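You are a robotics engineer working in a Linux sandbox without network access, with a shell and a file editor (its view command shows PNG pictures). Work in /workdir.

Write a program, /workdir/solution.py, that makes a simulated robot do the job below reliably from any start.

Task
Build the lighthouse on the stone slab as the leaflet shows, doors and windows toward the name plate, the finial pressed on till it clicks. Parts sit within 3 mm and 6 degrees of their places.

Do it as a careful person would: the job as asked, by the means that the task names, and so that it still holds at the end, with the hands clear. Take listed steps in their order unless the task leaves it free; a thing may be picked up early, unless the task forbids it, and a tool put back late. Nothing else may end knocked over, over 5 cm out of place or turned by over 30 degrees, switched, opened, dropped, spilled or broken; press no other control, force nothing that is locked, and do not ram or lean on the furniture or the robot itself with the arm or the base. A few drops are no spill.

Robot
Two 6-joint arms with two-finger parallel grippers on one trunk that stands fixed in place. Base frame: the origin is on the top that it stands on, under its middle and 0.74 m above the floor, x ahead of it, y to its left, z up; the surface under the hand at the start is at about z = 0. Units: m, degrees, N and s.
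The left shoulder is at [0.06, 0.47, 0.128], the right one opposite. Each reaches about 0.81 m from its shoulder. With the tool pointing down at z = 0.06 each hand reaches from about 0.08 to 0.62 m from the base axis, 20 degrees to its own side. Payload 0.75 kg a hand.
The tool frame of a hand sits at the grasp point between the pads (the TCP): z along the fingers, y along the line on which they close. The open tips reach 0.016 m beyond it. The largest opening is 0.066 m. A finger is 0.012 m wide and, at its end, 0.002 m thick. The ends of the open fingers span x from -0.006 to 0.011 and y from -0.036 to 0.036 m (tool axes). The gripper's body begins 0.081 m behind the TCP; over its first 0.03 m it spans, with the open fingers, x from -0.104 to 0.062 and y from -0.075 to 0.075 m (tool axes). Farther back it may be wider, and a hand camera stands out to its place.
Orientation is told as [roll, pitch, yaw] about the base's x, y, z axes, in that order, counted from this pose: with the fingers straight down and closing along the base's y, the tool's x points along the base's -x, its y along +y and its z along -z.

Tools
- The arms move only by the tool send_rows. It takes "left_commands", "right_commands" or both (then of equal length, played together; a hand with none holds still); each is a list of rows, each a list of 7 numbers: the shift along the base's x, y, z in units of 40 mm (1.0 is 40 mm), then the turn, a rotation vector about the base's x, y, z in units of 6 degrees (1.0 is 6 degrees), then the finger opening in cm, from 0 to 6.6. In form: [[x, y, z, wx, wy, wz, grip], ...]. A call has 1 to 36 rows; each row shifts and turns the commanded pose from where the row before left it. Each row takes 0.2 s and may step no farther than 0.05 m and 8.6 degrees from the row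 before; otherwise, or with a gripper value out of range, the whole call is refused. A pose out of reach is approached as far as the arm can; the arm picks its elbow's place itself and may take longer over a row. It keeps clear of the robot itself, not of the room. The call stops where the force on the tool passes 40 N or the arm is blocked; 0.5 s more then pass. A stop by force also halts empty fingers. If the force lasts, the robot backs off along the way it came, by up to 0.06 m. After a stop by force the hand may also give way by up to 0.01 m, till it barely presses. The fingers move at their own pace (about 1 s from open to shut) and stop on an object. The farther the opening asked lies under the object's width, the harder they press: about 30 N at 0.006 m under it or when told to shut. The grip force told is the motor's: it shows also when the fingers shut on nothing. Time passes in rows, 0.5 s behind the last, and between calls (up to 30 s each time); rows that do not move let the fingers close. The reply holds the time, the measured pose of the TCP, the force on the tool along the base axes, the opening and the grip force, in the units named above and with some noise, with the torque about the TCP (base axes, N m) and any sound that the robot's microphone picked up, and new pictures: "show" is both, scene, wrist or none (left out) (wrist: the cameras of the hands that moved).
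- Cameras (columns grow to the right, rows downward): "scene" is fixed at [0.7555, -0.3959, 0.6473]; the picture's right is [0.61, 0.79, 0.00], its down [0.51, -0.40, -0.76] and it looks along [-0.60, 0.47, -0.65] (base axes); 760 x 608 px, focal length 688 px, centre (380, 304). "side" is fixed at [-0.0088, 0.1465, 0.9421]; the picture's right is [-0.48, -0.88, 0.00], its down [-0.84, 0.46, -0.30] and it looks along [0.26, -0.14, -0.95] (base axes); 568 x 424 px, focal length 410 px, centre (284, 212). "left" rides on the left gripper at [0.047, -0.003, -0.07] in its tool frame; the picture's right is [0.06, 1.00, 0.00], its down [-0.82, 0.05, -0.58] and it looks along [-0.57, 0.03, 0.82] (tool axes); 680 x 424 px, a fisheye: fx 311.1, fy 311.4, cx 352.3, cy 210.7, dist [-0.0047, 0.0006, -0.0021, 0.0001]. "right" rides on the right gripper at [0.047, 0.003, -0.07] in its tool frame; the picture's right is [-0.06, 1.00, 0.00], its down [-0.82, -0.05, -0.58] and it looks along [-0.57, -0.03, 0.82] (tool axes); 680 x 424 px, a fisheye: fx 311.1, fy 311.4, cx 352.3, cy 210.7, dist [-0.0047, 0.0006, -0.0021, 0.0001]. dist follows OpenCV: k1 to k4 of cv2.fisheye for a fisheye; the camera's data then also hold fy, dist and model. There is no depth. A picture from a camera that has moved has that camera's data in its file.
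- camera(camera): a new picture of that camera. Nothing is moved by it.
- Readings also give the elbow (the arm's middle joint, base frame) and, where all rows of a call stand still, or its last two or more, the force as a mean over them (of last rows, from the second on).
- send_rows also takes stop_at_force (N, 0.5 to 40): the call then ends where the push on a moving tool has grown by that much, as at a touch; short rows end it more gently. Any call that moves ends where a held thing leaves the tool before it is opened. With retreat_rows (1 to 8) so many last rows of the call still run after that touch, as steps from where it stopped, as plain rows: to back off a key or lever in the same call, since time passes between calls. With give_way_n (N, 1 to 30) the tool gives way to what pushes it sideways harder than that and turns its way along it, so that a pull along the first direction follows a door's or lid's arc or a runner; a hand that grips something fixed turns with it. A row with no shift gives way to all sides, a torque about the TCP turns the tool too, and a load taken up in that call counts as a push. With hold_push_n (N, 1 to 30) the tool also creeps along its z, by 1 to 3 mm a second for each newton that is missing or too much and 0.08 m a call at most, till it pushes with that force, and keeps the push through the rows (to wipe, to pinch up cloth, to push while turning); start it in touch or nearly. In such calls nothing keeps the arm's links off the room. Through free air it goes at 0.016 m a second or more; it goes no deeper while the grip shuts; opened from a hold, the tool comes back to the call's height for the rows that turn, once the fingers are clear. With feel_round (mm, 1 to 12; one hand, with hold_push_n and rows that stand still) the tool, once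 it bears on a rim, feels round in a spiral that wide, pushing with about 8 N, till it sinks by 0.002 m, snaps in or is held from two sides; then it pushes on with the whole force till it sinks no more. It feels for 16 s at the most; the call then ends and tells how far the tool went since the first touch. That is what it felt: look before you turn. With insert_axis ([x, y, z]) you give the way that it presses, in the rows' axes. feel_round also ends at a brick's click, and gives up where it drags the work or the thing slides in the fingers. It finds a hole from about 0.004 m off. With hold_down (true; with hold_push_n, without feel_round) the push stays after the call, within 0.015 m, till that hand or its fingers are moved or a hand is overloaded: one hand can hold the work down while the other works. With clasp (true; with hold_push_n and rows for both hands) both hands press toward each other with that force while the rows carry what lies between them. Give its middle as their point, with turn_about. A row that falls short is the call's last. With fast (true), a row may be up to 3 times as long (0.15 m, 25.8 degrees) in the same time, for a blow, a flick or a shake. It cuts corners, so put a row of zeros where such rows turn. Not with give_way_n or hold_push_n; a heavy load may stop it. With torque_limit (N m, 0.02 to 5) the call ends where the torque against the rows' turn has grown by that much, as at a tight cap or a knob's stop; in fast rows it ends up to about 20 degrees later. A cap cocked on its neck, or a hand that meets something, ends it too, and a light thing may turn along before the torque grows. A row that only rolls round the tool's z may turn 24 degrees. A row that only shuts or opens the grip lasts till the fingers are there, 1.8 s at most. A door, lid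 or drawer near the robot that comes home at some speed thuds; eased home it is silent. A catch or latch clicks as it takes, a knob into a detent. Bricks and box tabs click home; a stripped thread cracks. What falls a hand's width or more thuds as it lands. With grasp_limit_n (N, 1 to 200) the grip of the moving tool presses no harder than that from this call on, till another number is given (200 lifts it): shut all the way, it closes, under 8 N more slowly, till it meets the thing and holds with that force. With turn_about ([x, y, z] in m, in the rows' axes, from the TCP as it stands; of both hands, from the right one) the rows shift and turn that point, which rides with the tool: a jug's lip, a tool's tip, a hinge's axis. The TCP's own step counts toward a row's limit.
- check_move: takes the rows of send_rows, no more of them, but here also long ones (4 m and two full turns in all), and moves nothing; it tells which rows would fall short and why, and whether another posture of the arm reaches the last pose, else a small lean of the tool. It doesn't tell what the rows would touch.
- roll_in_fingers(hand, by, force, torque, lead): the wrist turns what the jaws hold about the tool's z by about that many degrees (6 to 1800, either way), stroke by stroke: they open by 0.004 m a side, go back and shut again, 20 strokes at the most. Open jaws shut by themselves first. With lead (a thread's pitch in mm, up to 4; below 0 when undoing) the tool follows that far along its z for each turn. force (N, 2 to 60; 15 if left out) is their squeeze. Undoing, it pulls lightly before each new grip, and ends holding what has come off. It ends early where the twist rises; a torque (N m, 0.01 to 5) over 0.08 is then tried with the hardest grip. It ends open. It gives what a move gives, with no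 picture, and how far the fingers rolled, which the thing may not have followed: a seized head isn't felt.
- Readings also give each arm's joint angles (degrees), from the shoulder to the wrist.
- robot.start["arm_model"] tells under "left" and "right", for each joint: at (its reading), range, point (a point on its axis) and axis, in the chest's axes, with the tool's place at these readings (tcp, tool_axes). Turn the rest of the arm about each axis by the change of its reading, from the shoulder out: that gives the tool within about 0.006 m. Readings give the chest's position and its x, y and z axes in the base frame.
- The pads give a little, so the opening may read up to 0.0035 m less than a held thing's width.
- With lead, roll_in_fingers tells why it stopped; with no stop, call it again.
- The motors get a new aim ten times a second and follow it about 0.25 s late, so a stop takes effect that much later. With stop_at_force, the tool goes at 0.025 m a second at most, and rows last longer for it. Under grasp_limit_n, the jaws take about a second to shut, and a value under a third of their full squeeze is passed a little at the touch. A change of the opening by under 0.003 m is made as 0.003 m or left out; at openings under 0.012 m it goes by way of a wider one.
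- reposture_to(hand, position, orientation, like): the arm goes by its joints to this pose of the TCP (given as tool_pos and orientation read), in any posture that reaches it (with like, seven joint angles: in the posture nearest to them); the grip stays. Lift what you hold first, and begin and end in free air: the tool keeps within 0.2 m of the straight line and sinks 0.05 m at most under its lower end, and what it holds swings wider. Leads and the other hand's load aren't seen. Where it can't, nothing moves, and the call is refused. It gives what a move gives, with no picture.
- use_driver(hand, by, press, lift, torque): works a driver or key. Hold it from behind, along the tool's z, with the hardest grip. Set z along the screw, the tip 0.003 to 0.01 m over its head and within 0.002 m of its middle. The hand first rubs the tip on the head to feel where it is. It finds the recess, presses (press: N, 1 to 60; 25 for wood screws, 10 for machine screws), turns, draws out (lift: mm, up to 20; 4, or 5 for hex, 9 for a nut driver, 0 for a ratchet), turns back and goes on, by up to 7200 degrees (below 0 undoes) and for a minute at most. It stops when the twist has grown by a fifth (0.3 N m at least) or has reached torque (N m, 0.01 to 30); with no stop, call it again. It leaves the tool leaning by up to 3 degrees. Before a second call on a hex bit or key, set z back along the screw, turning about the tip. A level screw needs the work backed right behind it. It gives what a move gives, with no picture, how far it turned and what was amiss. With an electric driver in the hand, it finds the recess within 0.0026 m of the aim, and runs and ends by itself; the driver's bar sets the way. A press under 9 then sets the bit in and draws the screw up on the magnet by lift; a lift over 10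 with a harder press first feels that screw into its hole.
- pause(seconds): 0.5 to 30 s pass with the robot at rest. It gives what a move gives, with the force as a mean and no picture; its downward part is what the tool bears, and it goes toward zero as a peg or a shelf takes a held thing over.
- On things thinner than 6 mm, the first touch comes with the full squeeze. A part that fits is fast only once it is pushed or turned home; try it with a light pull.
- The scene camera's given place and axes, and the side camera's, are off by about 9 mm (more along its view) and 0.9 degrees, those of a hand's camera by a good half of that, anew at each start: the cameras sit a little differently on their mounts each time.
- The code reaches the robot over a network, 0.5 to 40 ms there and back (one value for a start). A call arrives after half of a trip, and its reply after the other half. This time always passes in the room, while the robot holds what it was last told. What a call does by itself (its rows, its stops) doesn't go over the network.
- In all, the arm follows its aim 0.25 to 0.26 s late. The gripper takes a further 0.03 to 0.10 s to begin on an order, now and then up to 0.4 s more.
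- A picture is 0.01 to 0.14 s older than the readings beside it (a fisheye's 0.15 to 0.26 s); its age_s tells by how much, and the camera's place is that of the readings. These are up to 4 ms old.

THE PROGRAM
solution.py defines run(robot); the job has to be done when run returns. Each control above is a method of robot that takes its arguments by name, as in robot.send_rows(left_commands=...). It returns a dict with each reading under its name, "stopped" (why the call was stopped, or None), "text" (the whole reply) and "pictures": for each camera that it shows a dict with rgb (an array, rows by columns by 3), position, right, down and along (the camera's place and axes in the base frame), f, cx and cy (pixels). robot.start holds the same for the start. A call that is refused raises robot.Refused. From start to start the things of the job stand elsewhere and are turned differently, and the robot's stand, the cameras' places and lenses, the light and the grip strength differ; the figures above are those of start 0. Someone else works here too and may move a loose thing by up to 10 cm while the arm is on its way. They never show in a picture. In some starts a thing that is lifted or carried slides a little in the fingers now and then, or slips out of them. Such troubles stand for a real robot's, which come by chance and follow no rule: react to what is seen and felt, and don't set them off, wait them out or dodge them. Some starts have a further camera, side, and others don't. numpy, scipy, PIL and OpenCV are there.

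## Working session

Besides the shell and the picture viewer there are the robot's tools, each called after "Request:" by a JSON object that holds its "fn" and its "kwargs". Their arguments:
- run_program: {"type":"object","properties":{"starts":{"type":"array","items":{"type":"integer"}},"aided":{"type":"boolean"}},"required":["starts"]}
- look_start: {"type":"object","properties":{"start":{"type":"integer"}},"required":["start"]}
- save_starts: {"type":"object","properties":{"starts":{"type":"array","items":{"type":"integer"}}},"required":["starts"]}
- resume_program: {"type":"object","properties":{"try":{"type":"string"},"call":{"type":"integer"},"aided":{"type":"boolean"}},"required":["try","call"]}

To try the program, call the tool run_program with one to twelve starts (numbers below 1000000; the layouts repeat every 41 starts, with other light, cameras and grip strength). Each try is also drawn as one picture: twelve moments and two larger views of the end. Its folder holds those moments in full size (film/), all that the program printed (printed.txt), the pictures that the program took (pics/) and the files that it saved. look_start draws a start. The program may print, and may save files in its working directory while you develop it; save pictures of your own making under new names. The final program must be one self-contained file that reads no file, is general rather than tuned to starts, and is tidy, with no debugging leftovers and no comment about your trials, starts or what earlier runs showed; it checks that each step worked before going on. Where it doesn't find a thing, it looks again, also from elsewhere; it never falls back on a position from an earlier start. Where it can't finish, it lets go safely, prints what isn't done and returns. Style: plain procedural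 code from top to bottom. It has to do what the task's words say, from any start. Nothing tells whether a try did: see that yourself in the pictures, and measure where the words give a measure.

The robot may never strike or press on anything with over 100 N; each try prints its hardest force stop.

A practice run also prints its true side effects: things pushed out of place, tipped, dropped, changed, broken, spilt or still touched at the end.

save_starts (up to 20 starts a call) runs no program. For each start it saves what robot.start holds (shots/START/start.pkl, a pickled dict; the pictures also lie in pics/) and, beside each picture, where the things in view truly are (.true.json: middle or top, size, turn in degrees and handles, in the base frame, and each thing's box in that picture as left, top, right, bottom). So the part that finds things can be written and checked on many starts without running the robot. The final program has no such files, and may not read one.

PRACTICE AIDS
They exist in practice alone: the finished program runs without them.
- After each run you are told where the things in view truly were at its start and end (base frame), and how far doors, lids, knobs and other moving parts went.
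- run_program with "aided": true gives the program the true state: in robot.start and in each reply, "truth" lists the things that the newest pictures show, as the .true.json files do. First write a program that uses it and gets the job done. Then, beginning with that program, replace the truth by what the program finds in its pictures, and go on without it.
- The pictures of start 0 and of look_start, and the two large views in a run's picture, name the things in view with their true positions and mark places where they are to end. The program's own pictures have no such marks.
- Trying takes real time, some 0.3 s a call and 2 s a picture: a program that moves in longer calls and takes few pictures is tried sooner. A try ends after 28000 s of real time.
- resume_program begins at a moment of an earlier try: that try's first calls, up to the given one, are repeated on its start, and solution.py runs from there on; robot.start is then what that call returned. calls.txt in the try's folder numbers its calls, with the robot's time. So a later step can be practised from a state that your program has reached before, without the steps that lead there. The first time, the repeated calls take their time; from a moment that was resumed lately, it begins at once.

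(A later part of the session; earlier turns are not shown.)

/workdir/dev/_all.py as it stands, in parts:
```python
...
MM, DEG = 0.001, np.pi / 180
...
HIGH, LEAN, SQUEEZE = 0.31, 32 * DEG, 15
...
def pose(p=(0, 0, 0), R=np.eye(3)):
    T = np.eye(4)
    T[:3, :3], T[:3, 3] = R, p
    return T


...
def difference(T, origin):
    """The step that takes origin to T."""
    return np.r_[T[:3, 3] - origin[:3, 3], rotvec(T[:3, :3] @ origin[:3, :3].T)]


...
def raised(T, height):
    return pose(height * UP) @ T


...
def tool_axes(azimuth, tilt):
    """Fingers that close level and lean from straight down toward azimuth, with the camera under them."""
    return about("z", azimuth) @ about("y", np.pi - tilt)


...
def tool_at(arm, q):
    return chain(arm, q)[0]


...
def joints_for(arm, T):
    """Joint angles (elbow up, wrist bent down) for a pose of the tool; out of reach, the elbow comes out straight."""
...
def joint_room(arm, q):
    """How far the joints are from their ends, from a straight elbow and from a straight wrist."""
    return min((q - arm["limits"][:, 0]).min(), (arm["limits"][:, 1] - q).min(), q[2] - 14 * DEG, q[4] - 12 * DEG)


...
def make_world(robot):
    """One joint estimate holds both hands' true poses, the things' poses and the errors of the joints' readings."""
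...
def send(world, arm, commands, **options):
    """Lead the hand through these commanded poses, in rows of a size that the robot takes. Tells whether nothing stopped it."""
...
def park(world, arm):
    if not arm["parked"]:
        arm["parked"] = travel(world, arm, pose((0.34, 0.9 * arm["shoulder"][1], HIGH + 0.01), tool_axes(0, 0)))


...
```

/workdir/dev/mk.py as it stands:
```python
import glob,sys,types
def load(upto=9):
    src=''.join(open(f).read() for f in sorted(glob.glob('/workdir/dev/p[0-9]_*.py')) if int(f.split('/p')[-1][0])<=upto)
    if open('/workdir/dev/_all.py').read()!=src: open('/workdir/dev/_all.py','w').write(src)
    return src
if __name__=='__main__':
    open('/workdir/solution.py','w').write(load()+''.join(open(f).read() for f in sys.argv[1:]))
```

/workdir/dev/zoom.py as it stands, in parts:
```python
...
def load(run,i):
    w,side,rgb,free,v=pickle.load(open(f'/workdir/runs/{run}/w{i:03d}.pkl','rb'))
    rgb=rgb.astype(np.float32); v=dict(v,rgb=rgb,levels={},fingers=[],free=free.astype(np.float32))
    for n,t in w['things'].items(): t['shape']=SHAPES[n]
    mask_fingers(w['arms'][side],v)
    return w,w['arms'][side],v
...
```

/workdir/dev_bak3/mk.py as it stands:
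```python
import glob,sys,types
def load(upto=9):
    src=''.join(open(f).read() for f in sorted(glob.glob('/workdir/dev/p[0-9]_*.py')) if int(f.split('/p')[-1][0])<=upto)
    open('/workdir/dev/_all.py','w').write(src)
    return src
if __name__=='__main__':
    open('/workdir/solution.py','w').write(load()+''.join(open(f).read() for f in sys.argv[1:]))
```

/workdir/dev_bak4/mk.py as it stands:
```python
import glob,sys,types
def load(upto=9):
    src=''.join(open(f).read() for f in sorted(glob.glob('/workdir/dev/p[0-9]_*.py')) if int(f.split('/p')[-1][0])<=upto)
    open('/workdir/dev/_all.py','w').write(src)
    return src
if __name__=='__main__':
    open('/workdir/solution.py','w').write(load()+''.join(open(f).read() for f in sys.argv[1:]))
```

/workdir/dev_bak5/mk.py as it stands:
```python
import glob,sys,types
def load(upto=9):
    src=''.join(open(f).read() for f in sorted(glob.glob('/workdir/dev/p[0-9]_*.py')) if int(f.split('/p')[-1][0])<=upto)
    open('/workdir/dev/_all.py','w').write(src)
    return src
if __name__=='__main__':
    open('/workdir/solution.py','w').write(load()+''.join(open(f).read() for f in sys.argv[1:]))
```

```bash
cd /workdir && awk '/^  V41 /{f=1} /^  V56 /{f=0} f' runs/024_start11/log.txt | cut -c1-200 | head -120
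```

```text
  V41 l t450 c278 hand[-0.   0.6 -0.1  0.3 -0.  -0. ] part[ 0.4  0.2 -0.  -0.   0.   0.5] 0.51/282 base 0.00/0 err[-2.4  5.   0.1] tilt0 yaw1  0.7s
      s [12.3  8.5 -1.3 -0.4  0.7  0.7] -> [11.1  9.7 -2.5  0.6  0.7  0.6] F [ 1.  -4.4 -0.2] 
      s [  1.3  -0.5 -22.7  -0.8   0.1   0.2] -> [  1.5  -1.5 -20.4  -1.5   0.4   0.1] F [-0.6  0.   2.1] 
      s [ 0.3  0.5 -6.3  0.4 -0.2  0.1] -> [-0.2  0.4 -7.1 -0.   0.1 -0. ] F [ 0.  -0.8  2.5] 
  V42 l t455 c284 hand[-0.2 -0.1  0.3  0.  -0.1  0. ] part[-0.   0.1 -0.1 -0.   0.  -0.4] 0.46/280 base 0.00/0 err[-2.4  5.1  0. ] tilt0 yaw0  0.2s
      s [  0.5   0.4 -18.5   0.3  -0.2  -0.2] -> [  1.2  -1.  -18.6  -0.1   0.2  -0.4] F [-0.8 -0.5  2.8] 
      s [-0.3  1.  -2.2  0.4 -0.4  0.1] -> [-0.   0.1 -1.2 -0.1 -0.   0. ] F [-0.7 -1.2  3.2] 
      s [-0.3  1.  -1.1  0.5 -0.3  0.1] -> [-0.  -0.   0.   0.   0.  -0.1] F [-0.4  0.3  3.4] 
      s [-0.3  1.  -1.1  0.5 -0.3  0.2] -> [ 0. -0.  0. -0. -0.  0.] F [-1.  -0.7  4.1] 
      s [-0.3  1.  -1.1  0.5 -0.3  0.2] -> [ 0. -0.  0. -0. -0.  0.] F [-0.8 -0.8  3.4] 
      s [-0.3  1.  -1.1  0.5 -0.3  0.2] -> [ 0. -0.  0. -0. -0.  0.] F [-0.6  0.   2.7] 
      s [-0.3  1.  -1.1  0.5 -0.3  0.2] -> [ 0. -0.  0.  0. -0. -0.] F [-0.2 -1.2  2.6] 
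      s [-0.3  1.  -1.1  0.5 -0.3  0.2] -> [ 0. -0.  0. -0. -0. -0.] F [ 0.1 -0.1  3.4] 
      s [-0.3  1.  -1.1  0.5 -0.3  0.2] -> [ 0. -0.  0. -0. -0.  0.] F [ 0.4 -1.5  3.1] 
      s [-0.3  1.  -1.1  0.5 -0.3  0.2] -> [ 0. -0.  0. -0. -0.  0.] F [ 0.1 -0.9  3.3] 
      s [-0.3  1.  -1.1  0.5 -0.3  0.2] -> [ 0. -0.  0. -0. -0.  0.] F [-0.7 -0.8  3.3] 
      s [-0.3  1.  -1.1  0.5 -0.3  0.2] -> [ 0. -0.  0.  0. -0. -0.] F [ 0.  -0.4  3.1] 
      s [-0.3  1.  -1.1  0.5 -0.3  0.2] -> [ 0. -0.  0. -0. -0. -0.] F [-0.8 -0.6  3. ] 
      s [-0.3  1.  -1.1  0.5 -0.3  0.2] -> [ 0. -0.  0. -0. -0.  0.] F [-0.1 -1.   3.2] 
  V43 l t469 c302 hand[ 0.   0.1 -0.3  0.   0.  -0. ] part[-0.   0.1  0.  -0.1  0.1 -0.3] 0.53/261 base 0.00/0 err[-2.4  5.2  0. ] tilt0 yaw0  0.9s
  close_on window drum => False  2.2s
  carry window drum => True  3.1s
PLAN window drum left 6.0 pick 30 place 30 w50 open60 to [302.8 120.   97.2]
  travel window drum => True w65.7 q[ -73.   -9.  133.   26.   70. -126.] 0.0s
  V44 l t475 c306 hand[-0.   0.1  0.1 -0.  -0.  -0. ] part[ 0.  -0.1 -0.1 -0.1  0.  -0.2] 0.52/247 base 0.00/0 err[-2.4  5.1 -0. ] tilt0 yaw-0  0.7s
      s [ 7.3 20.3  0.  -0.1  0.8 -0.2] -> [ 5.3 20.2 -0.5  0.6  1.1 -0.1] F [ 0.5 -3.6 -0.4] 
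      s [  1.6   0.8 -21.7  -0.6  -0.1  -0.1] -> [  0.9   0.8 -20.5  -1.2  -0.1  -0.7] F [-1.4 -0.7  3. ] 
      s [ 1.   0.2 -5.3  0.3 -0.   0.5] -> [ 1.2  0.  -5.6  0.   0.2 -0.1] F [-1.  -0.2  3.5] 
  V45 l t480 c312 hand[-0.1 -0.2 -0.2 -0.  -0.   0. ] part[ 0.1  0.1 -0.1 -0.   0.  -0. ] 0.48/269 base 0.00/0 err[-2.3  5.2 -0.1] tilt0 yaw-0  0.2s
      s [  0.3   0.4 -18.3   0.3  -0.2   0.6] -> [  1.2  -0.8 -17.9   0.   -0.1   0.3] F [-0.2 -0.9  2.7] 
      s [-0.5  1.  -2.6  0.3 -0.1  0.3] -> [-0.2  0.5 -0.5 -0.   0.  -0. ] F [-0.5 -0.9  2.7] 
      s [-0.4  0.6 -3.2  0.3 -0.1  0.4] -> [ 0. -0. -0.  0.  0.  0.] F [-0.7 -0.5  2.6] 
    !! c 316 ['left hand out of reach, approached as far as the arm can: row 1 (row 1']
      s [-0.4  0.6 -3.2  0.3 -0.1  0.4] -> [ 0. -0. -0. -0.  0. -0.] F [ 0.1 -0.3  2.2] 
    !! c 317 ['left hand out of reach, approached as far as the arm can: row 1 (row 1']
      s [-0.4  0.6 -3.2  0.3 -0.1  0.4] -> [ 0. -0. -0. -0. -0. -0.] F [-0.6 -0.2  3. ] 
    !! c 318 ['left hand out of reach, approached as far as the arm can: row 1 (row 1']
      s [-0.4  0.6 -3.2  0.3 -0.1  0.4] -> [ 0. -0. -0. -0.  0. -0.] F [-0.4 -0.8  2.3] 
    !! c 319 ['left hand out of reach, approached as far as the arm can: row 1 (row 1']
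      s [-0.4  0.6 -3.2  0.3 -0.1  0.4] -> [ 0. -0. -0. -0.  0. -0.] F [-0.3 -0.6  1.8] 
  V46 l t489 c323 hand[ 0.   0.2  0.2  0.  -0.   0. ] part[-0.3 -0.2 -0.1 -0.1  0.1 -0.1] 0.52/263 base 0.00/0 err[-2.6  5.1 -0.2] tilt0 yaw-0  0.9s
  close_on window drum => False  2.1s
  carry window drum => True  3.1s
PLAN window drum left 6.0 pick 30 place 31 w50 open60 to [302.9 120.   97.2]
  travel window drum => True w65.7 q[ -72.  -11.  136.   25.   69. -125.] 0.0s
  V47 l t493 c326 hand[-0. -0. -0. -0.  0. -0.] part[ 0.2  0.1 -0.  -0.1  0.1  0.2] 0.54/259 base 0.00/0 err[-2.3  5.2 -0.2] tilt0 yaw-0  0.6s
      s [13.5  7.2  0.  -0.8 -0.2  0.1] -> [13.3  5.4  1.5 -0.5 -0.2  0.2] F [ 0.9 -4.8 -0.5] 
      s [  0.6   1.5 -17.4  -0.3   0.   -0.1] -> [  0.5   1.1 -15.6  -0.8   0.3  -0.5] F [-0.3 -0.8  3.3] 
      s [ 0.3  0.7 -5.   0.3 -0.2  0.3] -> [ 0.8  0.5 -5.7 -0.   0.1 -0.1] F [-1.1 -1.4  3.3] 
  V48 l t498 c332 hand[ 0.1  0.   0.1 -0.   0.  -0. ] part[ 0.  0. -0.  0.  0. -0.] 0.47/270 base 0.00/0 err[-2.2  5.2 -0.2] tilt0 yaw-0  0.3s
      s [ -0.5   0.3 -17.8   0.2  -0.3   0.3] -> [ -0.6  -0.3 -16.7  -0.2   0.2  -0.2] F [-0.1 -1.4  2.5] 
    !! c 334 ['left hand out of reach, approached as far as the arm can: row 1 (row 1']
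      s [-0.1  0.5 -4.5  0.4 -0.5  0.5] -> [ 0.1 -0.1 -1.2 -0.1 -0.  -0.1] F [-0.4 -1.1  3.2] 
      s [-0.2  0.6 -3.3  0.4 -0.4  0.6] -> [-0.  0. -0. -0.  0. -0.] F [-0.8 -0.5  4.3] 
    !! c 336 ['left hand out of reach, approached as far as the arm can: row 1 (row 1']
      s [-0.2  0.6 -3.3  0.4 -0.4  0.6] -> [-0.  0. -0.  0. -0.  0.] F [-1.1 -1.3  3.6] 
      s [-0.2  0.6 -3.3  0.4 -0.4  0.6] -> [-0.  0. -0. -0.  0. -0.] F [-0.7  0.5  2.8] 
    !! c 338 ['left hand out of reach, approached as far as the arm can: row 1 (row 1']
      s [-0.2  0.6 -3.3  0.4 -0.4  0.6] -> [-0.  0. -0.  0.  0. -0.] F [-0.4 -0.2  3. ] 
  V49 l t506 c342 hand[ 0.  -0.  -0.1  0.  -0.  -0. ] part[-0.2 -0.   0.  -0.1  0.1 -0.1] 0.54/262 base 0.00/0 err[-2.4  5.2 -0.2] tilt0 yaw-0  0.9s
  close_on window drum => False  2.1s
  carry window drum => True  3.3s
PLAN window drum left 6.0 pick 30 place 31 w50 open60 to [302.9 120.   97.2]
  travel window drum => True w65.7 q[ -73.  -10.  136.   26.   69. -126.] 0.0s
  V50 l t511 c345 hand[-0. -0. -0. -0.  0. -0.] part[ 0.2  0.  -0.  -0.1  0.   0.1] 0.55/257 base 0.00/0 err[-2.2  5.2 -0.2] tilt0 yaw-0  0.6s
      s [12.6  5.9  0.  -0.9 -0.1  0. ] -> [11.9  3.8  2.3 -0.9 -0.3  0.3] F [ 0.8 -3.6 -0.3] 
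      s [  1.    1.7 -17.2  -0.2   0.1  -0.2] -> [  1.9   0.5 -14.7  -0.7   0.   -0.5] F [-1.1  0.   3. ] 
      s [-0.3  1.3 -4.8  0.4  0.1  0.2] -> [ 0.2  1.5 -5.5 -0.   0.1 -0.1] F [ 0.  -0.7  3.7] 
  V51 l t516 c351 hand[ 0.3  0.1  0.   0.  -0.   0. ] part[ 0.1 -0.  -0.   0.   0.  -0. ] 0.47/270 base 0.00/0 err[-2.1  5.2 -0.2] tilt0 yaw-0  0.3s
      s [ -0.6   0.1 -18.6   0.3   0.    0.3] -> [ -1.3   0.5 -16.8  -0.    0.1   0.2] F [-0.4 -0.7  3.7] 
    !! c 353 ['left hand out of reach, approached as far as the arm can: row 1 (row 1']
      s [ 0.3 -0.3 -5.2  0.4 -0.   0.1] -> [ 0.1  0.1 -0.1  0.   0.  -0. ] F [0.7 0.2 1.8] 
    !! c 354 ['left hand out of reach, approached as far as the arm can: row 1 (row 1']
      s [ 0.2 -0.3 -5.1  0.4 -0.   0.1] -> [-0.  0. -0. -0. -0.  0.] F [ 0.  -0.1  3. ] 
    !! c 355 ['left hand out of reach, approached as far as the arm can: row 1 (row 1']
      s [ 0.2 -0.3 -5.1  0.4 -0.   0.1] -> [-0.  0. -0. -0. -0.  0.] F [-0.1  0.1  3.5] 
  V52 l t523 c359 hand[-0. -0.  0. -0.  0. -0.] part[ 0.1  0.   0.  -0.   0.   0.1] 0.55/257 base 0.00/0 err[-2.   5.2 -0.2] tilt0 yaw0  0.8s
  close_on window drum => False  2.0s
  carry window drum => True  2.9s
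PLAN window drum left 6.0 pick 30 place 31 w50 open60 to [302.9 119.9  97.2]
  travel window drum => True w66.0 q[ -72.  -11.  136.   25.   69. -125.] 0.0s
  V53 l t527 c362 hand[-0.1  0.   0.1 -0.  -0.   0. ] part[-0.  -0.   0.  -0.   0.   0.1] 0.54/259 base 0.00/0 err[-2.1  5.2 -0.2] tilt0 yaw0  0.8s
      s [11.7  7.2  0.  -0.5 -0.3  0.5] -> [11.2  4.9  1.  -0.5 -0.1  0.7] F [ 1.  -3.6 -1. ] 
      s [  0.8   1.9 -17.3  -0.1  -0.2  -0. ] -> [  0.8   1.2 -15.1  -0.6  -0.   -0.5] F [-0.4 -0.8  2.2] 
      s [ 0.2  1.  -5.2  0.3 -0.2  0.4] -> [ 0.6 -0.1 -5.7 -0.   0.1 -0.1] F [-1.3  0.   2.3] 
  V54 l t533 c368 hand[ 0.2  0.2 -0.1  0.  -0.   0. ] part[ 0.1 -0.  -0.   0.  -0.  -0.1] 0.47/268 base 0.00/0 err[-2.   5.2 -0.2] tilt0 yaw0  0.2s
      s [ -0.1   0.7 -18.    0.4  -0.2   0.3] -> [ -0.2   1.4 -17.9  -0.1   0.2  -0.4] F [-0.2 -0.9  1.2] 
      s [ 0.  -0.3 -3.6  0.5 -0.4  0.6] -> [ 1.   0.1 -4.1  0.2 -0.4  0.8] F [-0.1 -0.2  2. ] 
      s [-0.7 -0.4  0.   0.3 -0.1 -0. ] -> [-0.3 -0.5 -0.4 -0.  -0.1  0. ] F [ 0.8 -0.1  1.1] 
  close_on window drum => True  1.2s
  V55 l t539 c375 hand[-0.1 -0.  -0.3  0.   0.  -0. ] part[ 0.1  0.3  0.   0.6 -0.  -0. ] 0.50/314 base 0.00/0 err[-1.7  4.9 -0. ] tilt1 yaw1  1.1s
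  travel window drum => True w47.1 q[ -67.   32.   67.   23.   93. -114.] 0.2s
```

```bash
cd /workdir && grep -v "^      s " runs/024_start12/log.txt | awk '/^  V38 /{f=1} !f' | cut -c1-220
```

```text
    !! c 2 ['right hand out of reach, approached as far as the arm can: row 2 (row ']
  travel None => True w66.0 q[ -33.   12.   68.  -27.   82. -124.] 0.0s
    !! c 8 ['right hand out of reach, approached as far as the arm can: row 1 (row ']
  travel None => False w66.0 q[ 46.  36.  33.  16. 109.  81.] 0.0s
    adopt slab 0.00>0.69 [445.  -15.6  23. ] up1.0 err[-1.   0.4 -0. ] tilt0
    adopt tray 0.00>0.51 [426.2 213.7   7.5] up1.0 
    adopt other tray 0.00>0.57 [ 440.1 -231.6    7.4] up1.0 
    adopt roof 0.00>0.37 [490.5 263.4  20.5] up1.0 err[-2.5  1.4 -0.5] tilt0
    adopt gallery 0.00>0.69 [368.6 150.2  16.3] up1.0 err[-2.4  0.2 -0.7] tilt0
    adopt dome 0.00>0.76 [436.  153.4  21.5] up1.0 err[-2.   0.4 -0.5] tilt0
    adopt life ring 0.00>0.60 [421.6 273.8   9.9] up1.0 err[-3.4  1.8 -0.1] tilt0
  V0 l t21 c13 hand[ 0.  -0.3  0.   0.1  0.   0.1]  7.2s
    adopt wide red drum 0.00>0.67 [ 499.  -190.6   27. ] up1.0 err[ 2.   1.4 -0. ] tilt0
    adopt narrow red drum 0.00>0.67 [ 394.1 -185.3   27. ] up1.0 err[ 2.1  1.7 -0. ] tilt0
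    adopt door drum 0.00>0.63 [ 389.2 -279.8   27. ] up1.0 err[2.2 1.2 0. ] tilt0
    adopt window drum 0.00>0.56 [ 493.5 -285.1   27. ] up1.0 err[ 1.5  1.9 -0. ] tilt0
    adopt cottage 0.00>0.60 [500.7 168.5  21. ] up1.0 err[ 0.7  1.5 -0. ] tilt0
    adopt lamp 0.00>0.46 [358.7 213.6  18.4] up1.0 err[-0.3  1.6 -0.6] tilt0
  V1 r t21 c13 hand[ 1.4  0.   0.1 -0.1  0.  -0.2]  7.1s
  travel None => True w66.0 q[  8.  -0.  73.   2. 107.   5.] 0.1s
  travel None => True w66.0 q[-46.  15.  90.   1.  75. -45.] 0.1s
    adopt finial 0.00>0.64 [399.2 212.4  12.2] up0.0 err[-0.8  0.4  0.2] tilt88
  V2 l t63 c20 hand[-2.4  3.8 -2.4 -0.5  0.6  0.1]  3.1s
  look_at None => None  3.3s
  travel None => True w66.0 q[-10.   1.  72.   2. 108.  -9.] 0.1s
  travel None => True w66.0 q[42. 10. 92.  1. 76. 39.] 0.1s
  V3 r t80 c25 hand[ 0.2  1.3  0.3  0.2 -0.3 -0.1]  1.7s
  look_at None => None  1.9s
  survey None => None  35.0s
  travel None => True w66.0 q[42. 10. 91.  1. 77. 39.] 0.0s
  V4 r t85 c29 hand[-0.5 -0.3  0.1  0.   0.1  0.1]  1.7s
  look_at None => None  1.8s
  travel None => True w66.0 q[  8.   0.  72.   2. 109.   6.] 0.1s
  travel None => True w66.0 q[-46.  15.  88.   2.  76. -45.] 0.1s
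  V5 l t100 c34 hand[-0.1  0.5 -0.1 -0.1 -0.  -0.1]  1.8s
  look_at None => None  2.0s
  travel None => True w66.0 q[-59.  52.  31.   2.  97. -38.] 0.1s
    adopt lantern 0.00>0.48 [358.8 268.6  22.9] up1.0 err[-1.2  1.6 -0.1] tilt0
  V6 l t111 c38 hand[-0.5 -1.6 -0.6  0.2 -0.1  0.2]  1.7s
  look_at None => None  1.9s
  travel None => True w66.0 q[-29.  64.  21.   1.  98. 127.] 0.1s
  V7 l t122 c42 hand[-0.7  2.   0.8 -0.2 -0.  -0.2]  0.8s
  look_at None => None  1.0s
PLAN cottage left 5.9 pick 30 place 30 w56 open66 to [485.9  15.1  24.1]
    !! c 43 ['left hand out of reach, approached as far as the arm can: row 1 (row 1']
  travel cottage => False w66.0 q[-31.  32.  84.  -5.  35.  74.] 0.2s
  V8 l t130 c46 hand[ 0.6  0.6  0.4 -0.1  0.1  0.1] part[ 0.2 -0.  -0.1 -0.   0.  -0.2] 0.64/218 base 0.53/428 err[ 1.2  0.7 -0.2] tilt0 yaw0  2.8s
  close_on cottage => False  3.1s
  carry cottage => True  3.3s
PLAN cottage left 5.9 pick 30 place 30 w56 open66 to [486.7  15.5  24.3]
  travel cottage => True w66.0 q[-45.  36.  78.  31.  50. -64.] 0.1s
  V9 l t142 c50 hand[ 0.9  0.6 -0.3  0.  -0.1  0.1] part[-0.1  0.  -0.   0.  -0.   0.1] 0.67/231 base 0.51/143 err[ 1.1  0.7 -0.3] tilt0 yaw0  3.8s
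  V10 l t151 c57 hand[ 0.2  0.3  0.2 -0.   0.1 -0. ] part[ 0. -0. -0. -0. -0. -0.] 0.63/274 base 0.00/0 err[ 1.1  0.7 -0.3] tilt0 yaw0  0.3s
  close_on cottage => True  4.4s
  V11 l t160 c68 hand[ 0.1 -0.  -0.3 -0.   0.  -0. ] part[ 0.5  0.  -0.2 -0.  -0.3  0.3] 0.56/349 base 0.00/0 err[ 2.1  0.8 -0.3] tilt2 yaw0  1.7s
  travel cottage => True w55.2 q[-43.  53.  47. -18.  58.  44.] 0.2s
  V12 l t170 c72 hand[-0.4  0.5  0.2 -0.   0.  -0. ] part[-0.4  0.4  0.2 -0.1 -0.1  0.1] 0.54/349 base 0.55/241 REL[-2.4 -1.1 33.1  0.4 -0.2 -0.1] err[ 1.2  0.3 -0.6] tilt1 yaw0  1.7s
  V13 l t176 c77 hand[-0.1  0.1  0.1 -0.  -0.  -0. ] part[-0.1  0.1  0.1  0.  -0.  -0. ] 0.56/349 base 0.43/220 REL[ 0.3  0.6 15.9  0.5 -0.3 -0.1] err[ 1.9 -0.  -0.8] tilt1 yaw0  1.9s
  V14 l t190 c94 hand[ 0.1  0.   0.   0.1  0.  -0. ] part[-0.   0.1  0.1  0.   0.1 -0.2] 0.58/349 base 0.36/196 REL[ 0.2 -0.6 -0.2  0.3 -0.2 -0.4] err[1.3 0.1 0.2] tilt1 yaw0  1.9s
  fit_in cottage => True w55.2 q[-42.  55.  50. -19.  53.  46.] 6.1s
  V15 l t196 c99 hand[-0.   0.   0.1  0.  -0.   0. ] part[ 0.1 -0.2 -0.  -0.  -0.   0. ] 0.66/263 base 0.44/340 REL[ 0.  -0.1 -0.  -0.  -0.   0.4] err[1.4 0.3 0.3] tilt0 yaw0  0.5s
  see_on_seat cottage => None w65.3 q[-42.  51.  49. -18.  60.  45.] 1.3s
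  carry cottage => True  13.6s
  travel cottage => True w65.3 q[-11.   1.  71.   2. 108. -10.] 0.1s
  travel cottage => True w66.0 q[ 31.  55.  42.  29.  78. -79.] 0.1s
  V16 r t220 c106 hand[-1.8  1.5 -0.7 -0.3  0.2  0.3] part[-0.2 -0.9 -0.1 -0.   0.   1.2] 0.59/246 base 0.50/322 REL[-0.3  0.8 -0.1 -0.  -0.   1.6] err[ 1.2 -0.6  0.3] tilt0 yaw1  1.3s
  look_at cottage => None  1.6s
PLAN roof left 5.7 pick 30 place 30 w60 open66 to [486.1  14.5  48.5]
  travel roof => True w66.0 q[  8.  -1.  73.   2. 107.   6.] 0.1s
  travel roof => True w65.3 q[-35.  24.  96.  32.  40. -58.] 0.1s
  V17 l t243 c114 hand[ 0.3  0.7 -0.3 -0.1  0.1 -0.1] part[-0.4  0.   0.  -0.  -0.1  0.4] 0.57/138 base 0.00/0 err[ 1.   0.6 -0.5] tilt0  0.8s
  V18 l t249 c121 hand[-0.2  0.1  0.3 -0.   0.1  0. ] part[ 0.   0.  -0.1  0.  -0.1 -0. ] 0.51/187 base 0.00/0 err[ 1.   0.6 -0.6] tilt0  0.2s
  close_on roof => True  1.3s
  V19 l t254 c127 hand[ 0.  -0.1 -0.1  0.  -0.1  0. ] part[ 0.4 -0.1  0.   0.1 -0.9  0.3] 0.60/221 base 0.00/0 err[ 0.3  1.4 -0.3] tilt2  1.0s
  travel roof => True w59.3 q[-43.  52.  43. -16.  61.  40.] 0.2s
  V20 l t267 c132 hand[-0.3 -0.5  0.1 -0.1 -0.2 -0. ] part[-0.2 -1.1  0.  -1.2 -0.2 -0.3] 0.55/186 base 0.62/116 REL[-1.5 -0.9 35.7 -0.5 -0.2  0.6] err[ 2.2 -0.4  0.6] tilt2  1.7s
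  V21 l t274 c139 hand[ 0.  -0.1 -0.   0.1 -0.   0. ] part[ 0.  -0.  -0.   0.1 -0.   0.1] 0.49/186 base 0.48/82 REL[ 0.4 -0.2 13.1  0.3  0.3 -0. ] err[ 2.2 -0.9  0. ] tilt3  1.5s
  V22 l t286 c155 hand[ 0.   0.1  0.   0.   0.1 -0. ] part[ 0.   0.2 -0.1  0.6  0.1  0.2] 0.58/186 base 0.00/0 REL[ 0.7 -0.8  1.4  0.5  0.   0.1] err[ 2.2 -1.1  0.4] tilt2  1.3s
  fit_in roof => True w59.3 q[-43.  54.  46. -17.  57.  42.] 5.1s
  V23 l t292 c159 hand[ 0.  -0.  -0.1 -0.   0.  -0. ] part[-0.1 -0.4  0.2 -0.1  0.   0.1] 0.58/147 base 0.00/0 REL[-0.3 -0.5  0.1 -0.1  0.  -0.1] err[ 2.4 -0.9 -0.8] tilt0  0.4s
  see_on_seat roof => None w66.0 q[-42.  51.  44. -16.  64.  41.] 1.5s
  carry roof => True  9.3s
  travel roof => True w66.0 q[-65.  49.  45.  16.  82. -65.] 0.1s
  V24 l t300 c162 hand[-1.3 -0.7  0.2  0.1  0.   0.1] part[-0.4  0.6  0.1 -0.   0.  -0.2] 0.75/114 base 0.38/26 REL[-0.4 -0.   0.1 -0.1  0.  -0.3] err[ 2.  -0.3 -0.8] tilt0  3.2s
  look_at roof => None  3.3s
  travel roof => True w66.0 q[-11.   1.  71.   3. 108. -10.] 0.1s
  travel roof => True w66.0 q[42. 10. 92.  1. 76. 39.] 0.1s
  V25 r t322 c168 hand[ 0.8 -0.8  0.9 -0.  -0.  -0.1] part[ 0.3  0.3 -0.  -0.  -0.   0. ] 0.00/0 base 0.00/0 REL[-0.4 -0.   0.1 -0.1  0.  -0.3] err[ 2.3  0.  -0.8] tilt0  3.3s
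  look_at roof => None  3.5s
  travel roof => True w66.0 q[  8.  -0.  72.   2. 109.   6.] 0.0s
  travel roof => True w66.0 q[-47.  16.  88.   2.  77. -46.] 0.1s
  V26 l t339 c173 hand[ 0.1  1.6 -0.5 -0.1 -0.2 -0. ] part[-0.  0. -0. -0. -0.  0.] 0.00/0 base 0.00/0 REL[-0.4 -0.   0.1 -0.1  0.  -0.3] err[ 2.2  0.  -0.8] tilt0  2.6s
  look_at roof => None  2.8s
  travel roof => True w66.0 q[-59.  55.  26.   3. 101. -39.] 0.1s
  V27 l t350 c177 hand[-0.5 -1.8 -0.4  0.2 -0.1  0.2] part[ 0.3  0.1  0.  -0.   0.   0.2] 0.74/109 base 0.53/21 REL[-0.5 -0.   0.1 -0.1  0.  -0.2] err[ 2.5  0.1 -0.8] tilt0  3.5s
  look_at roof => None  3.6s
  travel roof => True w66.0 q[-31.  49.  44. -12.  84.  70.] 0.1s
  V28 l t362 c180 hand[0.5 0.6 0.5 0.1 0.  0. ] part[-0.6  0.3  0.1 -0.  -0.   0.2] 0.57/95 base 0.75/21 REL[-0.8  0.   0.2 -0.1  0.   0.5] err[ 1.9  0.4 -0.7] tilt0  2.0s
  look_at roof => None  2.1s
  travel roof => True w66.0 q[-11.   1.  71.   2. 108.  -9.] 0.1s
  travel roof => True w66.0 q[ 33.  32.  57.   4.  77. 150.] 0.1s
  V29 r t385 c187 hand[ 2.6  1.6  0.1  0.2  0.4 -0.2] part[-1.2 -0.9 -0.  -0.  -0.  -0.2] 0.00/0 base 0.00/0 REL[-0.7 -0.   0.2 -0.1 -0.   0.5] err[ 0.7 -0.4 -0.8] tilt0  3.5s
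  look_at roof => None  3.7s
  travel roof => True w66.0 q[  8.   0.  72.   2. 108.   6.] 0.1s
  travel roof => True w66.0 q[-22.  29.  69.   2.  82.  99.] 0.1s
    adopt cottage 0.00>0.37 [473.  -28.7  40. ] up1.0 err[-12.  -43.7  -0. ] tilt0
  V30 l t407 c194 hand[ 0.   0.5  0.4 -0.  -0.2 -0. ] part[ 0.2 -0.5  0.   0.  -0.   0.1] 0.59/34 base 0.37/59 err[ 1.  -1.  -0.7] tilt0  1.8s
  look_at roof => None  2.0s
  travel roof => True w66.0 q[-11.   1.  71.   2. 108. -10.] 0.1s
  travel roof => True w66.0 q[ 38.  39.  60.  12.  72. -47.] 0.1s
  V31 r t425 c199 hand[-0.7  0.5  0.6  0.1  0.1  0. ] part[-0.2 -0.4 -0.  -0.   0.   0.3] 0.60/107 base 0.12/215 err[ 0.8 -1.4 -0.8] tilt0 ['LOST cottage'] 3.1s
  look_at roof => None  3.3s
  travel roof => True w66.0 q[57. 50. 34.  1. 96. 54.] 0.1s
  V32 r t437 c203 hand[-0.3 -0.8  1.6  0.2  0.4 -0.1] part[ 0.3  0.   0.1 -0.   0.  -0.3] 0.66/97 base 0.08/201 err[ 1.1 -1.4 -0.7] tilt0  3.3s
  look_at roof => None  3.5s
  travel roof => True w66.0 q[42. 10. 92.  1. 77. 38.] 0.1s
  V33 r t449 c207 hand[ 0.1 -0.4 -0.9 -0.  -0.2 -0.1] part[-0.3 -0.2  0.  -0.  -0.  -0.1] 0.00/0 base 0.00/0 err[ 0.8 -1.5 -0.7] tilt0  5.1s
  look_at roof => None  5.2s
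  travel roof => True w66.0 q[  8.   0.  71.   2. 109.   6.] 0.1s
  travel roof => True w66.0 q[-46.  16.  87.   2.  77. -46.] 0.1s
  V34 l t468 c212 hand[ 0.9  0.9 -0.5 -0.3 -0.3 -0.1] part[ 0.  -0.2 -0.   0.  -0.   0. ] 0.00/0 base 0.00/0 err[ 0.8 -1.7 -0.7] tilt0  3.9s
  look_at roof => None  4.2s
  travel roof => True w66.0 q[-59.  56.  26.   3. 101. -39.] 0.1s
  V35 l t480 c216 hand[-0.6 -1.5 -0.3  0.3  0.1  0.2] part[ 0.3  0.3 -0.  -0.   0.  -0.1] 0.70/110 base 0.12/133 err[ 1.1 -1.4 -0.7] tilt0  3.9s
  look_at roof => None  4.1s
  travel roof => True w66.0 q[-36.  53.  38. -11.  85.  65.] 0.1s
  V36 l t492 c219 hand[ 0.2 -0.4 -0.2 -0.1  0.2 -0. ] part[-0.5  0.2  0.  -0.  -0.   0.2] 0.54/122 base 0.33/58 err[ 0.6 -1.3 -0.7] tilt0  2.6s
  look_at roof => None  2.7s
  travel roof => True w66.0 q[-11.   1.  71.   2. 109. -10.] 0.1s
  travel roof => True w66.0 q[ 38.  40.  59.  12.  72. -49.] 0.1s
  V37 r t514 c226 hand[-1.  -0.3 -0.7  0.1 -0.1  0.1] part[ 0.1 -0.1 -0.   0.   0.   0.2] 0.62/117 base 0.09/183 err[ 0.7 -1.4 -0.7] tilt0 ['LOST cottage'] 3.4s
  look_at roof => None  3.7s
  travel roof => True w66.0 q[ 66.  40.  57. -13.  76.  64.] 0.1s
```

```bash
cd /workdir && cat > dev/x_reach.py <<'E'

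import pickle
def run(robot):
    world=make_world(robot); rng=np.random.default_rng(0); out=[]
    np.set_printoptions(precision=0,suppress=True,linewidth=200)
    for arm in world['arms'].values():
        send(world, arm, [raised(arm["command"], HIGH - arm["T"][2, 3])])
        park(world,arm)
    arm=world['arms']['left']; n=0
    while n<420:
        r=rng.uniform(0.12,0.3) if n%3==0 else rng.uniform(0.5,0.78) if n%3==1 else rng.uniform(.2,.6)
        a=rng.uniform(-85,0)*DEG
        T=pose((*(arm['shoulder'][:2]+r*np.array([np.cos(a),np.sin(a)])),rng.uniform(0.02,0.1) if n%3==0 else rng.uniform(0.02,0.4)),tool_axes(rng.uniform(-180,180)*DEG,rng.uniform(-40,60)*DEG))
        q=joints_for(arm,T)
        if q[2]<1*DEG or min((q-arm['limits'][:,0]).min(),(arm['limits'][:,1]-q).min())<-3*DEG: continue
        rows=[]; last=arm['command']
        for s in np.linspace(0,1,9)[1:]:
            P=tool_at(arm,arm['q']+s*(q-arm['q'])); step=difference(P,last)/np.repeat([0.04,6*DEG],3); rows.append([*step.tolist(),6.6]); last=P
        try: rep=robot.check_move(left_commands=rows); text=rep['text'] if isinstance(rep,dict) else str(rep)
        except Exception as e: text='EXC '+str(e); rep=None
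        if n<2: print(rep)
        out.append((T,q,text)); n+=1
    pickle.dump((arm,out),open('reach.pkl','wb'))
E
python3 dev/mk.py dev/x_reach.py
```

```text
(no output)
```

Request:
{"fn": "run_program", "kwargs": {"starts": [11], "aided": true}}

```text
start 11: the program ran to its end; ended at 34 s after 424 calls; force stops 0; side effects: none; picture: runs/025_start11/film.png
truly, at the start (base frame, m): stone slab middle [0.293, 0.078, 0.023], turned -89.0 degrees; door drum middle [0.312, 0.351, 0.027], turned -95.0 degrees; wide red drum middle [0.198, 0.266, 0.027], turned -95.0 degrees; window drum middle [0.207, 0.36, 0.027], turned -95.0 degrees; narrow red drum middle [0.303, 0.256, 0.027], turned -95.0 degrees; black gallery middle [0.329, -0.121, 0.017], turned -85.0 degrees; yellow lamp middle [0.343, -0.183, 0.019], turned -85.0 degrees; clear lantern middle [0.342, -0.238, 0.023], turned -85.0 degrees; green dome middle [0.262, -0.125, 0.022], turned -85.0 degrees; white cottage middle [0.2, -0.14, 0.021], turned -85.0 degrees; red roof middle [0.209, -0.235, 0.021], turned -85.0 degrees; orange life ring middle [0.278, -0.244, 0.01], turned -85.0 degrees; brass finial middle [0.26, -0.201, 0.012], turned -173.0 degrees; lantern tray middle [0.272, -0.184, 0.008], turned -85.0 degrees; lighthouse leaflet middle [0.518, 0.056, 0.133], turned -92.0 degrees; tower tray middle [0.257, 0.306, 0.008], turned -95.0 degrees
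truly, at the end (base frame, m): stone slab middle [0.293, 0.078, 0.023], turned -89.0 degrees; door drum middle [0.312, 0.351, 0.027], turned -95.0 degrees; wide red drum middle [0.198, 0.266, 0.027], turned -95.0 degrees; window drum middle [0.207, 0.36, 0.027], turned -95.0 degrees; narrow red drum middle [0.303, 0.256, 0.027], turned -95.0 degrees; black gallery middle [0.329, -0.121, 0.017], turned -85.0 degrees; yellow lamp middle [0.343, -0.183, 0.019], turned -85.0 degrees; clear lantern middle [0.342, -0.238, 0.023], turned -85.0 degrees; green dome middle [0.262, -0.125, 0.022], turned -85.0 degrees; white cottage middle [0.2, -0.14, 0.021], turned -85.0 degrees; red roof middle [0.209, -0.235, 0.021], turned -85.0 degrees; orange life ring middle [0.278, -0.244, 0.01], turned -85.0 degrees; brass finial middle [0.26, -0.201, 0.012], turned -173.0 degrees; tower tray middle [0.257, 0.306, 0.008], turned -95.0 degrees; toy boat middle [0.2, 0.6, 0.018], turned -20.0 degrees; lantern tray middle [0.272, -0.184, 0.008], turned -85.0 degrees
ize': [0.21, 0.225, 0.016], 'yaw': -85.0, 'tilt': 0, 'foot_top_z': [0.0, 0.016]}], 'pictures': {}}
{'stopped': None, 'text': 'every row is in reach', 'every row is in reach': '', 'truth': [{'name': 'stone slab', 'centre': [0.293, 0.078, 0.023], 'size': [0.18, 0.12, 0.046], 'yaw': -89.0, 'tilt': 0, 'foot_top_z': [0.0, 0.046]}, {'name': 'door drum', 'centre': [0.312, 0.351, 0.027], 'size': [0.058, 0.058, 0.044], 'yaw': -95.0, 'tilt': 0, 'foot_top_z': [0.005, 0.049]}, {'name': 'wide red drum', 'centre': [0.198, 0.266, 0.027], 'size': [0.054, 0.054, 0.044], 'yaw': -95.0, 'tilt': 0, 'foot_top_z': [0.005, 0.049]}, {'name': 'window drum', 'centre': [0.207, 0.36, 0.027], 'size': [0.05, 0.05, 0.044], 'yaw': -95.0, 'tilt': 0, 'foot_top_z':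 [0.005, 0.049]}, {'name': 'narrow red drum', 'centre': [0.303, 0.256, 0.027], 'size': [0.046, 0.046, 0.044], 'yaw': -95.0, 'tilt': 0, 'foot_top_z': [0.005, 0.049]}, {'name': 'black gallery', 'centre': [0.329, -0.121, 0.017], 'size': [0.056, 0.056, 0.023], 'yaw': -85.0, 'tilt': 0, 'foot_top_z': [0.005, 0.028]}, {'name': 'yellow lamp', 'centre': [0.343, -0.183, 0.019], 'size': [0.018, 0.018, 0.027], 'yaw': -85.0, 'tilt': 0, 'foot_top_z': [0.005, 0.032]}, {'name': 'clear lantern', 'centre': [0.342, -0.238, 0.023], 'size': [0.035, 0.035, 0.036], 'yaw': -85.0, 'tilt': 0, 'foot_top_z': [0.005, 0.041]}, {'name': 'green dome', 'centre': [0.262, -0.125, 0.022], 'size': [0.042, 0.042, 0.034], 'yaw': -85.0, 'tilt': 0, 'foot_top_z': [0.005, 0.039]}, {'name': 'white cottage', 'centre': [0.2, -0.14, 0.021], 'size': [0.056, 0.04, 0.032], 'yaw': -85.0, 'tilt': 0, 'foot_top_z': [0.005, 0.037]}, {'name': 'red roof', 'centre': [0.209, -0.235, 0.021], 'size': [0.06, 0.046, 0.031], 'yaw': -85.0, 'tilt': 0, 'foot_top_z': [0.005, 0.036]}, {'name': 'orange life ring', 'centre': [0.278, -0.244, 0.01], 'size': [0.029, 0.029, 0.01], 'yaw': -85.0, 'tilt': 0, 'foot_top_z': [0.005, 0.015]}, {'name': 'brass finial', 'centre': [0.26, -0.201, 0.012], 'size': [0.015, 0.015, 0.021], 'yaw': -173.0, 'tilt': 88, 'foot_top_z': [0.005, 0.02]}, {'name': 'tower tray', 'centre': [0.257, 0.306, 0.008], 'size': [0.21, 0.225, 0.016], 'yaw': -95.0, 'tilt': 0, 'foot_top_z': [0.0, 0.016]}, {'name': 'toy boat', 'centre': [0.2, 0.6, 0.018], 'size': [0.06, 0.028, 0.035], 'yaw': -20.0, 'tilt': 0, 'foot_top_z': [0.0, 0.035]}, {'name': 'lantern tray', 'centre': [0.272, -0.184, 0.008], 'size': [0.21, 0.225, 0.016], 'yaw': -85.0, 'tilt': 0, 'foot_top_z': [0.0, 0.016]}], 'pictures': {}}
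```

```bash
cd /workdir/dev && export OMP_NUM_THREADS=1 && cat > t_reach.py <<'E'
from viz import *
import re,collections
arm,out=pickle.load(open('/workdir/runs/025_start11/reach.pkl','rb'))
np.set_printoptions(precision=0)
bad=[(T,q,t) for T,q,t in out if t!='every row is in reach']
print(len(bad),len(out))
print(bad[0][2]); 
for T,q,t in sorted(bad,key=lambda o:o[1][2]):
    print(T[:3,3]*1e3,q/DEG,round(joint_room(arm,q)/DEG),re.sub(r'left hand out of reach, approached as far as the arm can: |\n',' ',t)[:150])
E
python3 t_reach.py | cut -c1-230 | head -90
```

```text
34 420
left hand would fall short: row 7, 8 (row 7: joint 5 at its end (1 is at the shoulder); short by 0.006 m and 1.0 degrees; no clear posture reaches the last pose from here; it does with the tool turned by [-13.0, -6.0, 3.0] degrees
[204. -44. 237.] [ -74.   58.    2.   -2.  116. -158.] -12 left hand would fall short: row 7, 8 (row 7: the arm is stretched; short by 0.01 m and 1.0 degrees; no clear posture reaches the last pose from here; 
[ 237. -158.   76.] [-82.  74.   9.  28.  80. 119.] -5 left hand would fall short: row 8 (row 8: joint 2 at its end (1 is at the shoulder); short by 0.019 m and 4.0 degrees; no clear posture reaches the la
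[213. -90. 375.] [-64.  46.  10. -34.  87.  38.] -4 left hand would fall short: row 8 (row 8: the arm is stretched; short by 0.02 m and 4.0 degrees; no clear posture reaches the last pose from here; it 
[ 196. -104.  347.] [ -73.   43.   17.  -10.   82. -166.] 3 left hand would fall short: row 8 (row 8: the arm is stretched; short by 0.012 m and 2.0 degrees; another posture of the arm reaches the last pose)
[284. 217. 387.] [-41.  20.  36. -16. 129. -73.] -3 left hand would fall short: row 7, 8 (row 7: joint 5 at its end (1 is at the shoulder); short by 0.006 m and 1.0 degrees; no clear posture reaches the
[399. 418. 211.] [  0.  35.  61. -20. 128. 153.] -2 left hand would fall short: row 7, 8 (row 7: joint 5 at its end (1 is at the shoulder); short by 0.007 m and 11.0 degrees; no clear posture reaches th
[318. 376.  46.] [ -21.   37.   92.    2.   97. -178.] -3 left hand would fall short: row 8 (row 8: joint 6 at its end (1 is at the shoulder); short by 0.004 m and 3.0 degrees; no clear posture reaches the la
[196. 415.  76.] [ -52.    9.  127.   21.   87. -160.] 15 left hand would fall short: row 8 (row 8: the arm would meet the robot's body; short by 0.01 m and 4.0 degrees; no clear posture reaches the last pose
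[186. 272.  72.] [ -57.   -8.  130.   -0.   51. -177.] -2 left hand would fall short: row 8 (row 8: joint 6 at its end (1 is at the shoulder); short by 0.004 m and 2.0 degrees; no clear posture reaches the la
[ 80. 340.  64.] [-96.   1. 131.  10.  79.  13.] 36 left hand would fall short: row 8 (row 8: the arm would meet the robot's body; short by 0.009 m and 3.0 degrees; no clear posture reaches the last pos
[ 85. 346.  80.] [-57. -12. 135. -14.  78. -28.] 32 left hand would fall short: row 8 (row 8: the arm would meet the robot's body; short by 0.022 m and 2.0 degrees; no clear posture reaches the last pos
[136. 370.  89.] [-92.  -7. 136.  24.  84.  30.] 31 left hand would fall short: row 8 (row 8: the arm would meet the robot's body; short by 0.003 m and 2.0 degrees; no clear posture reaches the last pos
[215. 399.  61.] [ -61.   -6.  139.   33.   68. -135.] 28 left hand would fall short: row 8 (row 8: the arm would meet the robot's body; short by 0.004 m and 1.0 degrees; no clear posture reaches the last pos
[194. 387.  60.] [ 16.   4. 140. -37.  75. 151.] 24 left hand would fall short: row 8 (row 8: the arm would meet the robot's body; short by 0.016 m and 6.0 degrees; no clear posture reaches the last pos
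[200. 440.  72.] [-12. -24. 141.   0.  63.  35.] 26 left hand would fall short: row 8 (row 8: the arm would meet the robot's body; short by 0.005 m and 1.0 degrees; no clear posture reaches the last pos
[185. 417.  56.] [-14. -18. 142.  -7.  63. 139.] 25 left hand would fall short: row 8 (row 8: the arm would meet the robot's body; short by 0.023 m and 9.0 degrees; no clear posture reaches the last pos
[149. 372.  73.] [ -63.  -25.  142.   11.   67. -112.] 25 left hand would fall short: row 8 (row 8: the arm would meet the robot's body; short by 0.028 m and 3.0 degrees; no clear posture reaches the last pos
[110. 355.  77.] [ -2.   4. 144. -35.  85. 159.] 16 left hand would fall short: row 8 (row 8: the arm would meet the robot's body; short by 0.036 m and 14.0 degrees; no clear posture reaches the last po
[104. 318.  30.] [-74. -13. 144.  -0.  49. 139.] 23 left hand would fall short: row 8 (row 8: the arm would meet the robot's body; short by 0.007 m and 4.0 degrees; no clear posture reaches the last pos
[221. 443.  38.] [-22. -17. 146.  14.  48. 104.] 21 left hand would fall short: row 8 (row 8: the arm would meet the robot's body; short by 0.01 m and 4.0 degrees; no clear posture reaches the last pose
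[182. 433.  68.] [ -10.  -32.  146.   -5.   63. -126.] 21 left hand would fall short: row 8 (row 8: the arm would meet the robot's body; short by 0.029 m and 10.0 degrees; no clear posture reaches the last po
[141. 364.  46.] [ -89.  -16.  147.   26.   63. -129.] 20 left hand would fall short: row 8 (row 8: the arm would meet the robot's body; short by 0.039 m and 5.0 degrees; no clear posture reaches the last pos
[216. 456.  28.] [ -7. -19. 149.   2.  43. 170.] 5 left hand would fall short: row 8 (row 8: the arm would meet the robot's body; short by 0.004 m and 2.0 degrees; no clear posture reaches the last pos
[207. 420.  62.] [ 18. -26. 149. -33.  59. 102.] 17 left hand would fall short: row 8 (row 8: the arm would meet the robot's body; short by 0.011 m and 2.0 degrees; no clear posture reaches the last pos
[164. 390.  21.] [-38. -19. 150.   0.  48. -13.] 17 left hand would fall short: row 8 (row 8: the arm would meet the robot's body; short by 0.017 m and 1.0 degrees; no clear posture reaches the last pos
[178. 418.  46.] [-32. -31. 150.   7.  54. -42.] 16 left hand would fall short: row 8 (row 8: the arm would meet the robot's body; short by 0.02 m and 1.0 degrees; no clear posture reaches the last pose
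[133. 356.  67.] [-64. -43. 151.   5.  55. 164.] 11 left hand would fall short: row 8 (row 8: the arm would meet the robot's body; short by 0.023 m and 14.0 degrees; no clear posture reaches the last po
[190. 354.  24.] [-50. -20. 152.  13.  33. -34.] 15 left hand would fall short: row 8 (row 8: the arm would meet the robot's body; short by 0.004 m and 0.0 degrees; no clear posture reaches the last pos
[122. 343.  85.] [-134.  -23.  152.   42.   80. -135.] 15 left hand would fall short: row 8 (row 8: the arm would meet the robot's body; short by 0.017 m and 10.0 degrees; no clear posture reaches the last po
[174. 426.  53.] [-28. -43. 154.   5.  55. 160.] 13 left hand would fall short: row 8 (row 8: the arm would meet the robot's body; short by 0.03 m and 15.0 degrees; no clear posture reaches the last pos
[267. 468.  60.] [   7.  -30.  154.  -19.   24. -151.] 12 left hand would fall short: row 8 (row 8: the arm would meet the robot's body; short by 0.012 m and 7.0 degrees; no clear posture reaches the last pos
[179. 450.  47.] [ -90.   -1.  155.   38.   73. -160.] 12 left hand would fall short: row 7, 8 (row 7: the arm would meet the robot's body; short by 0.039 m and 13.0 degrees; no clear posture reaches the last
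[163. 385.  33.] [ 26. -31. 163. -44.  61. -58.] 4 left hand would fall short: row 7, 8 (row 7: the arm would meet the robot's body; short by 0.022 m and 8.0 degrees; no clear posture reaches the last 
[244. 382.  93.] [-57. -47. 163.  68.  35. -88.] 4 left hand would fall short: row 8 (row 8: the arm would meet the robot's body; short by 0.004 m and 1.0 degrees; another posture of the arm reaches th
```

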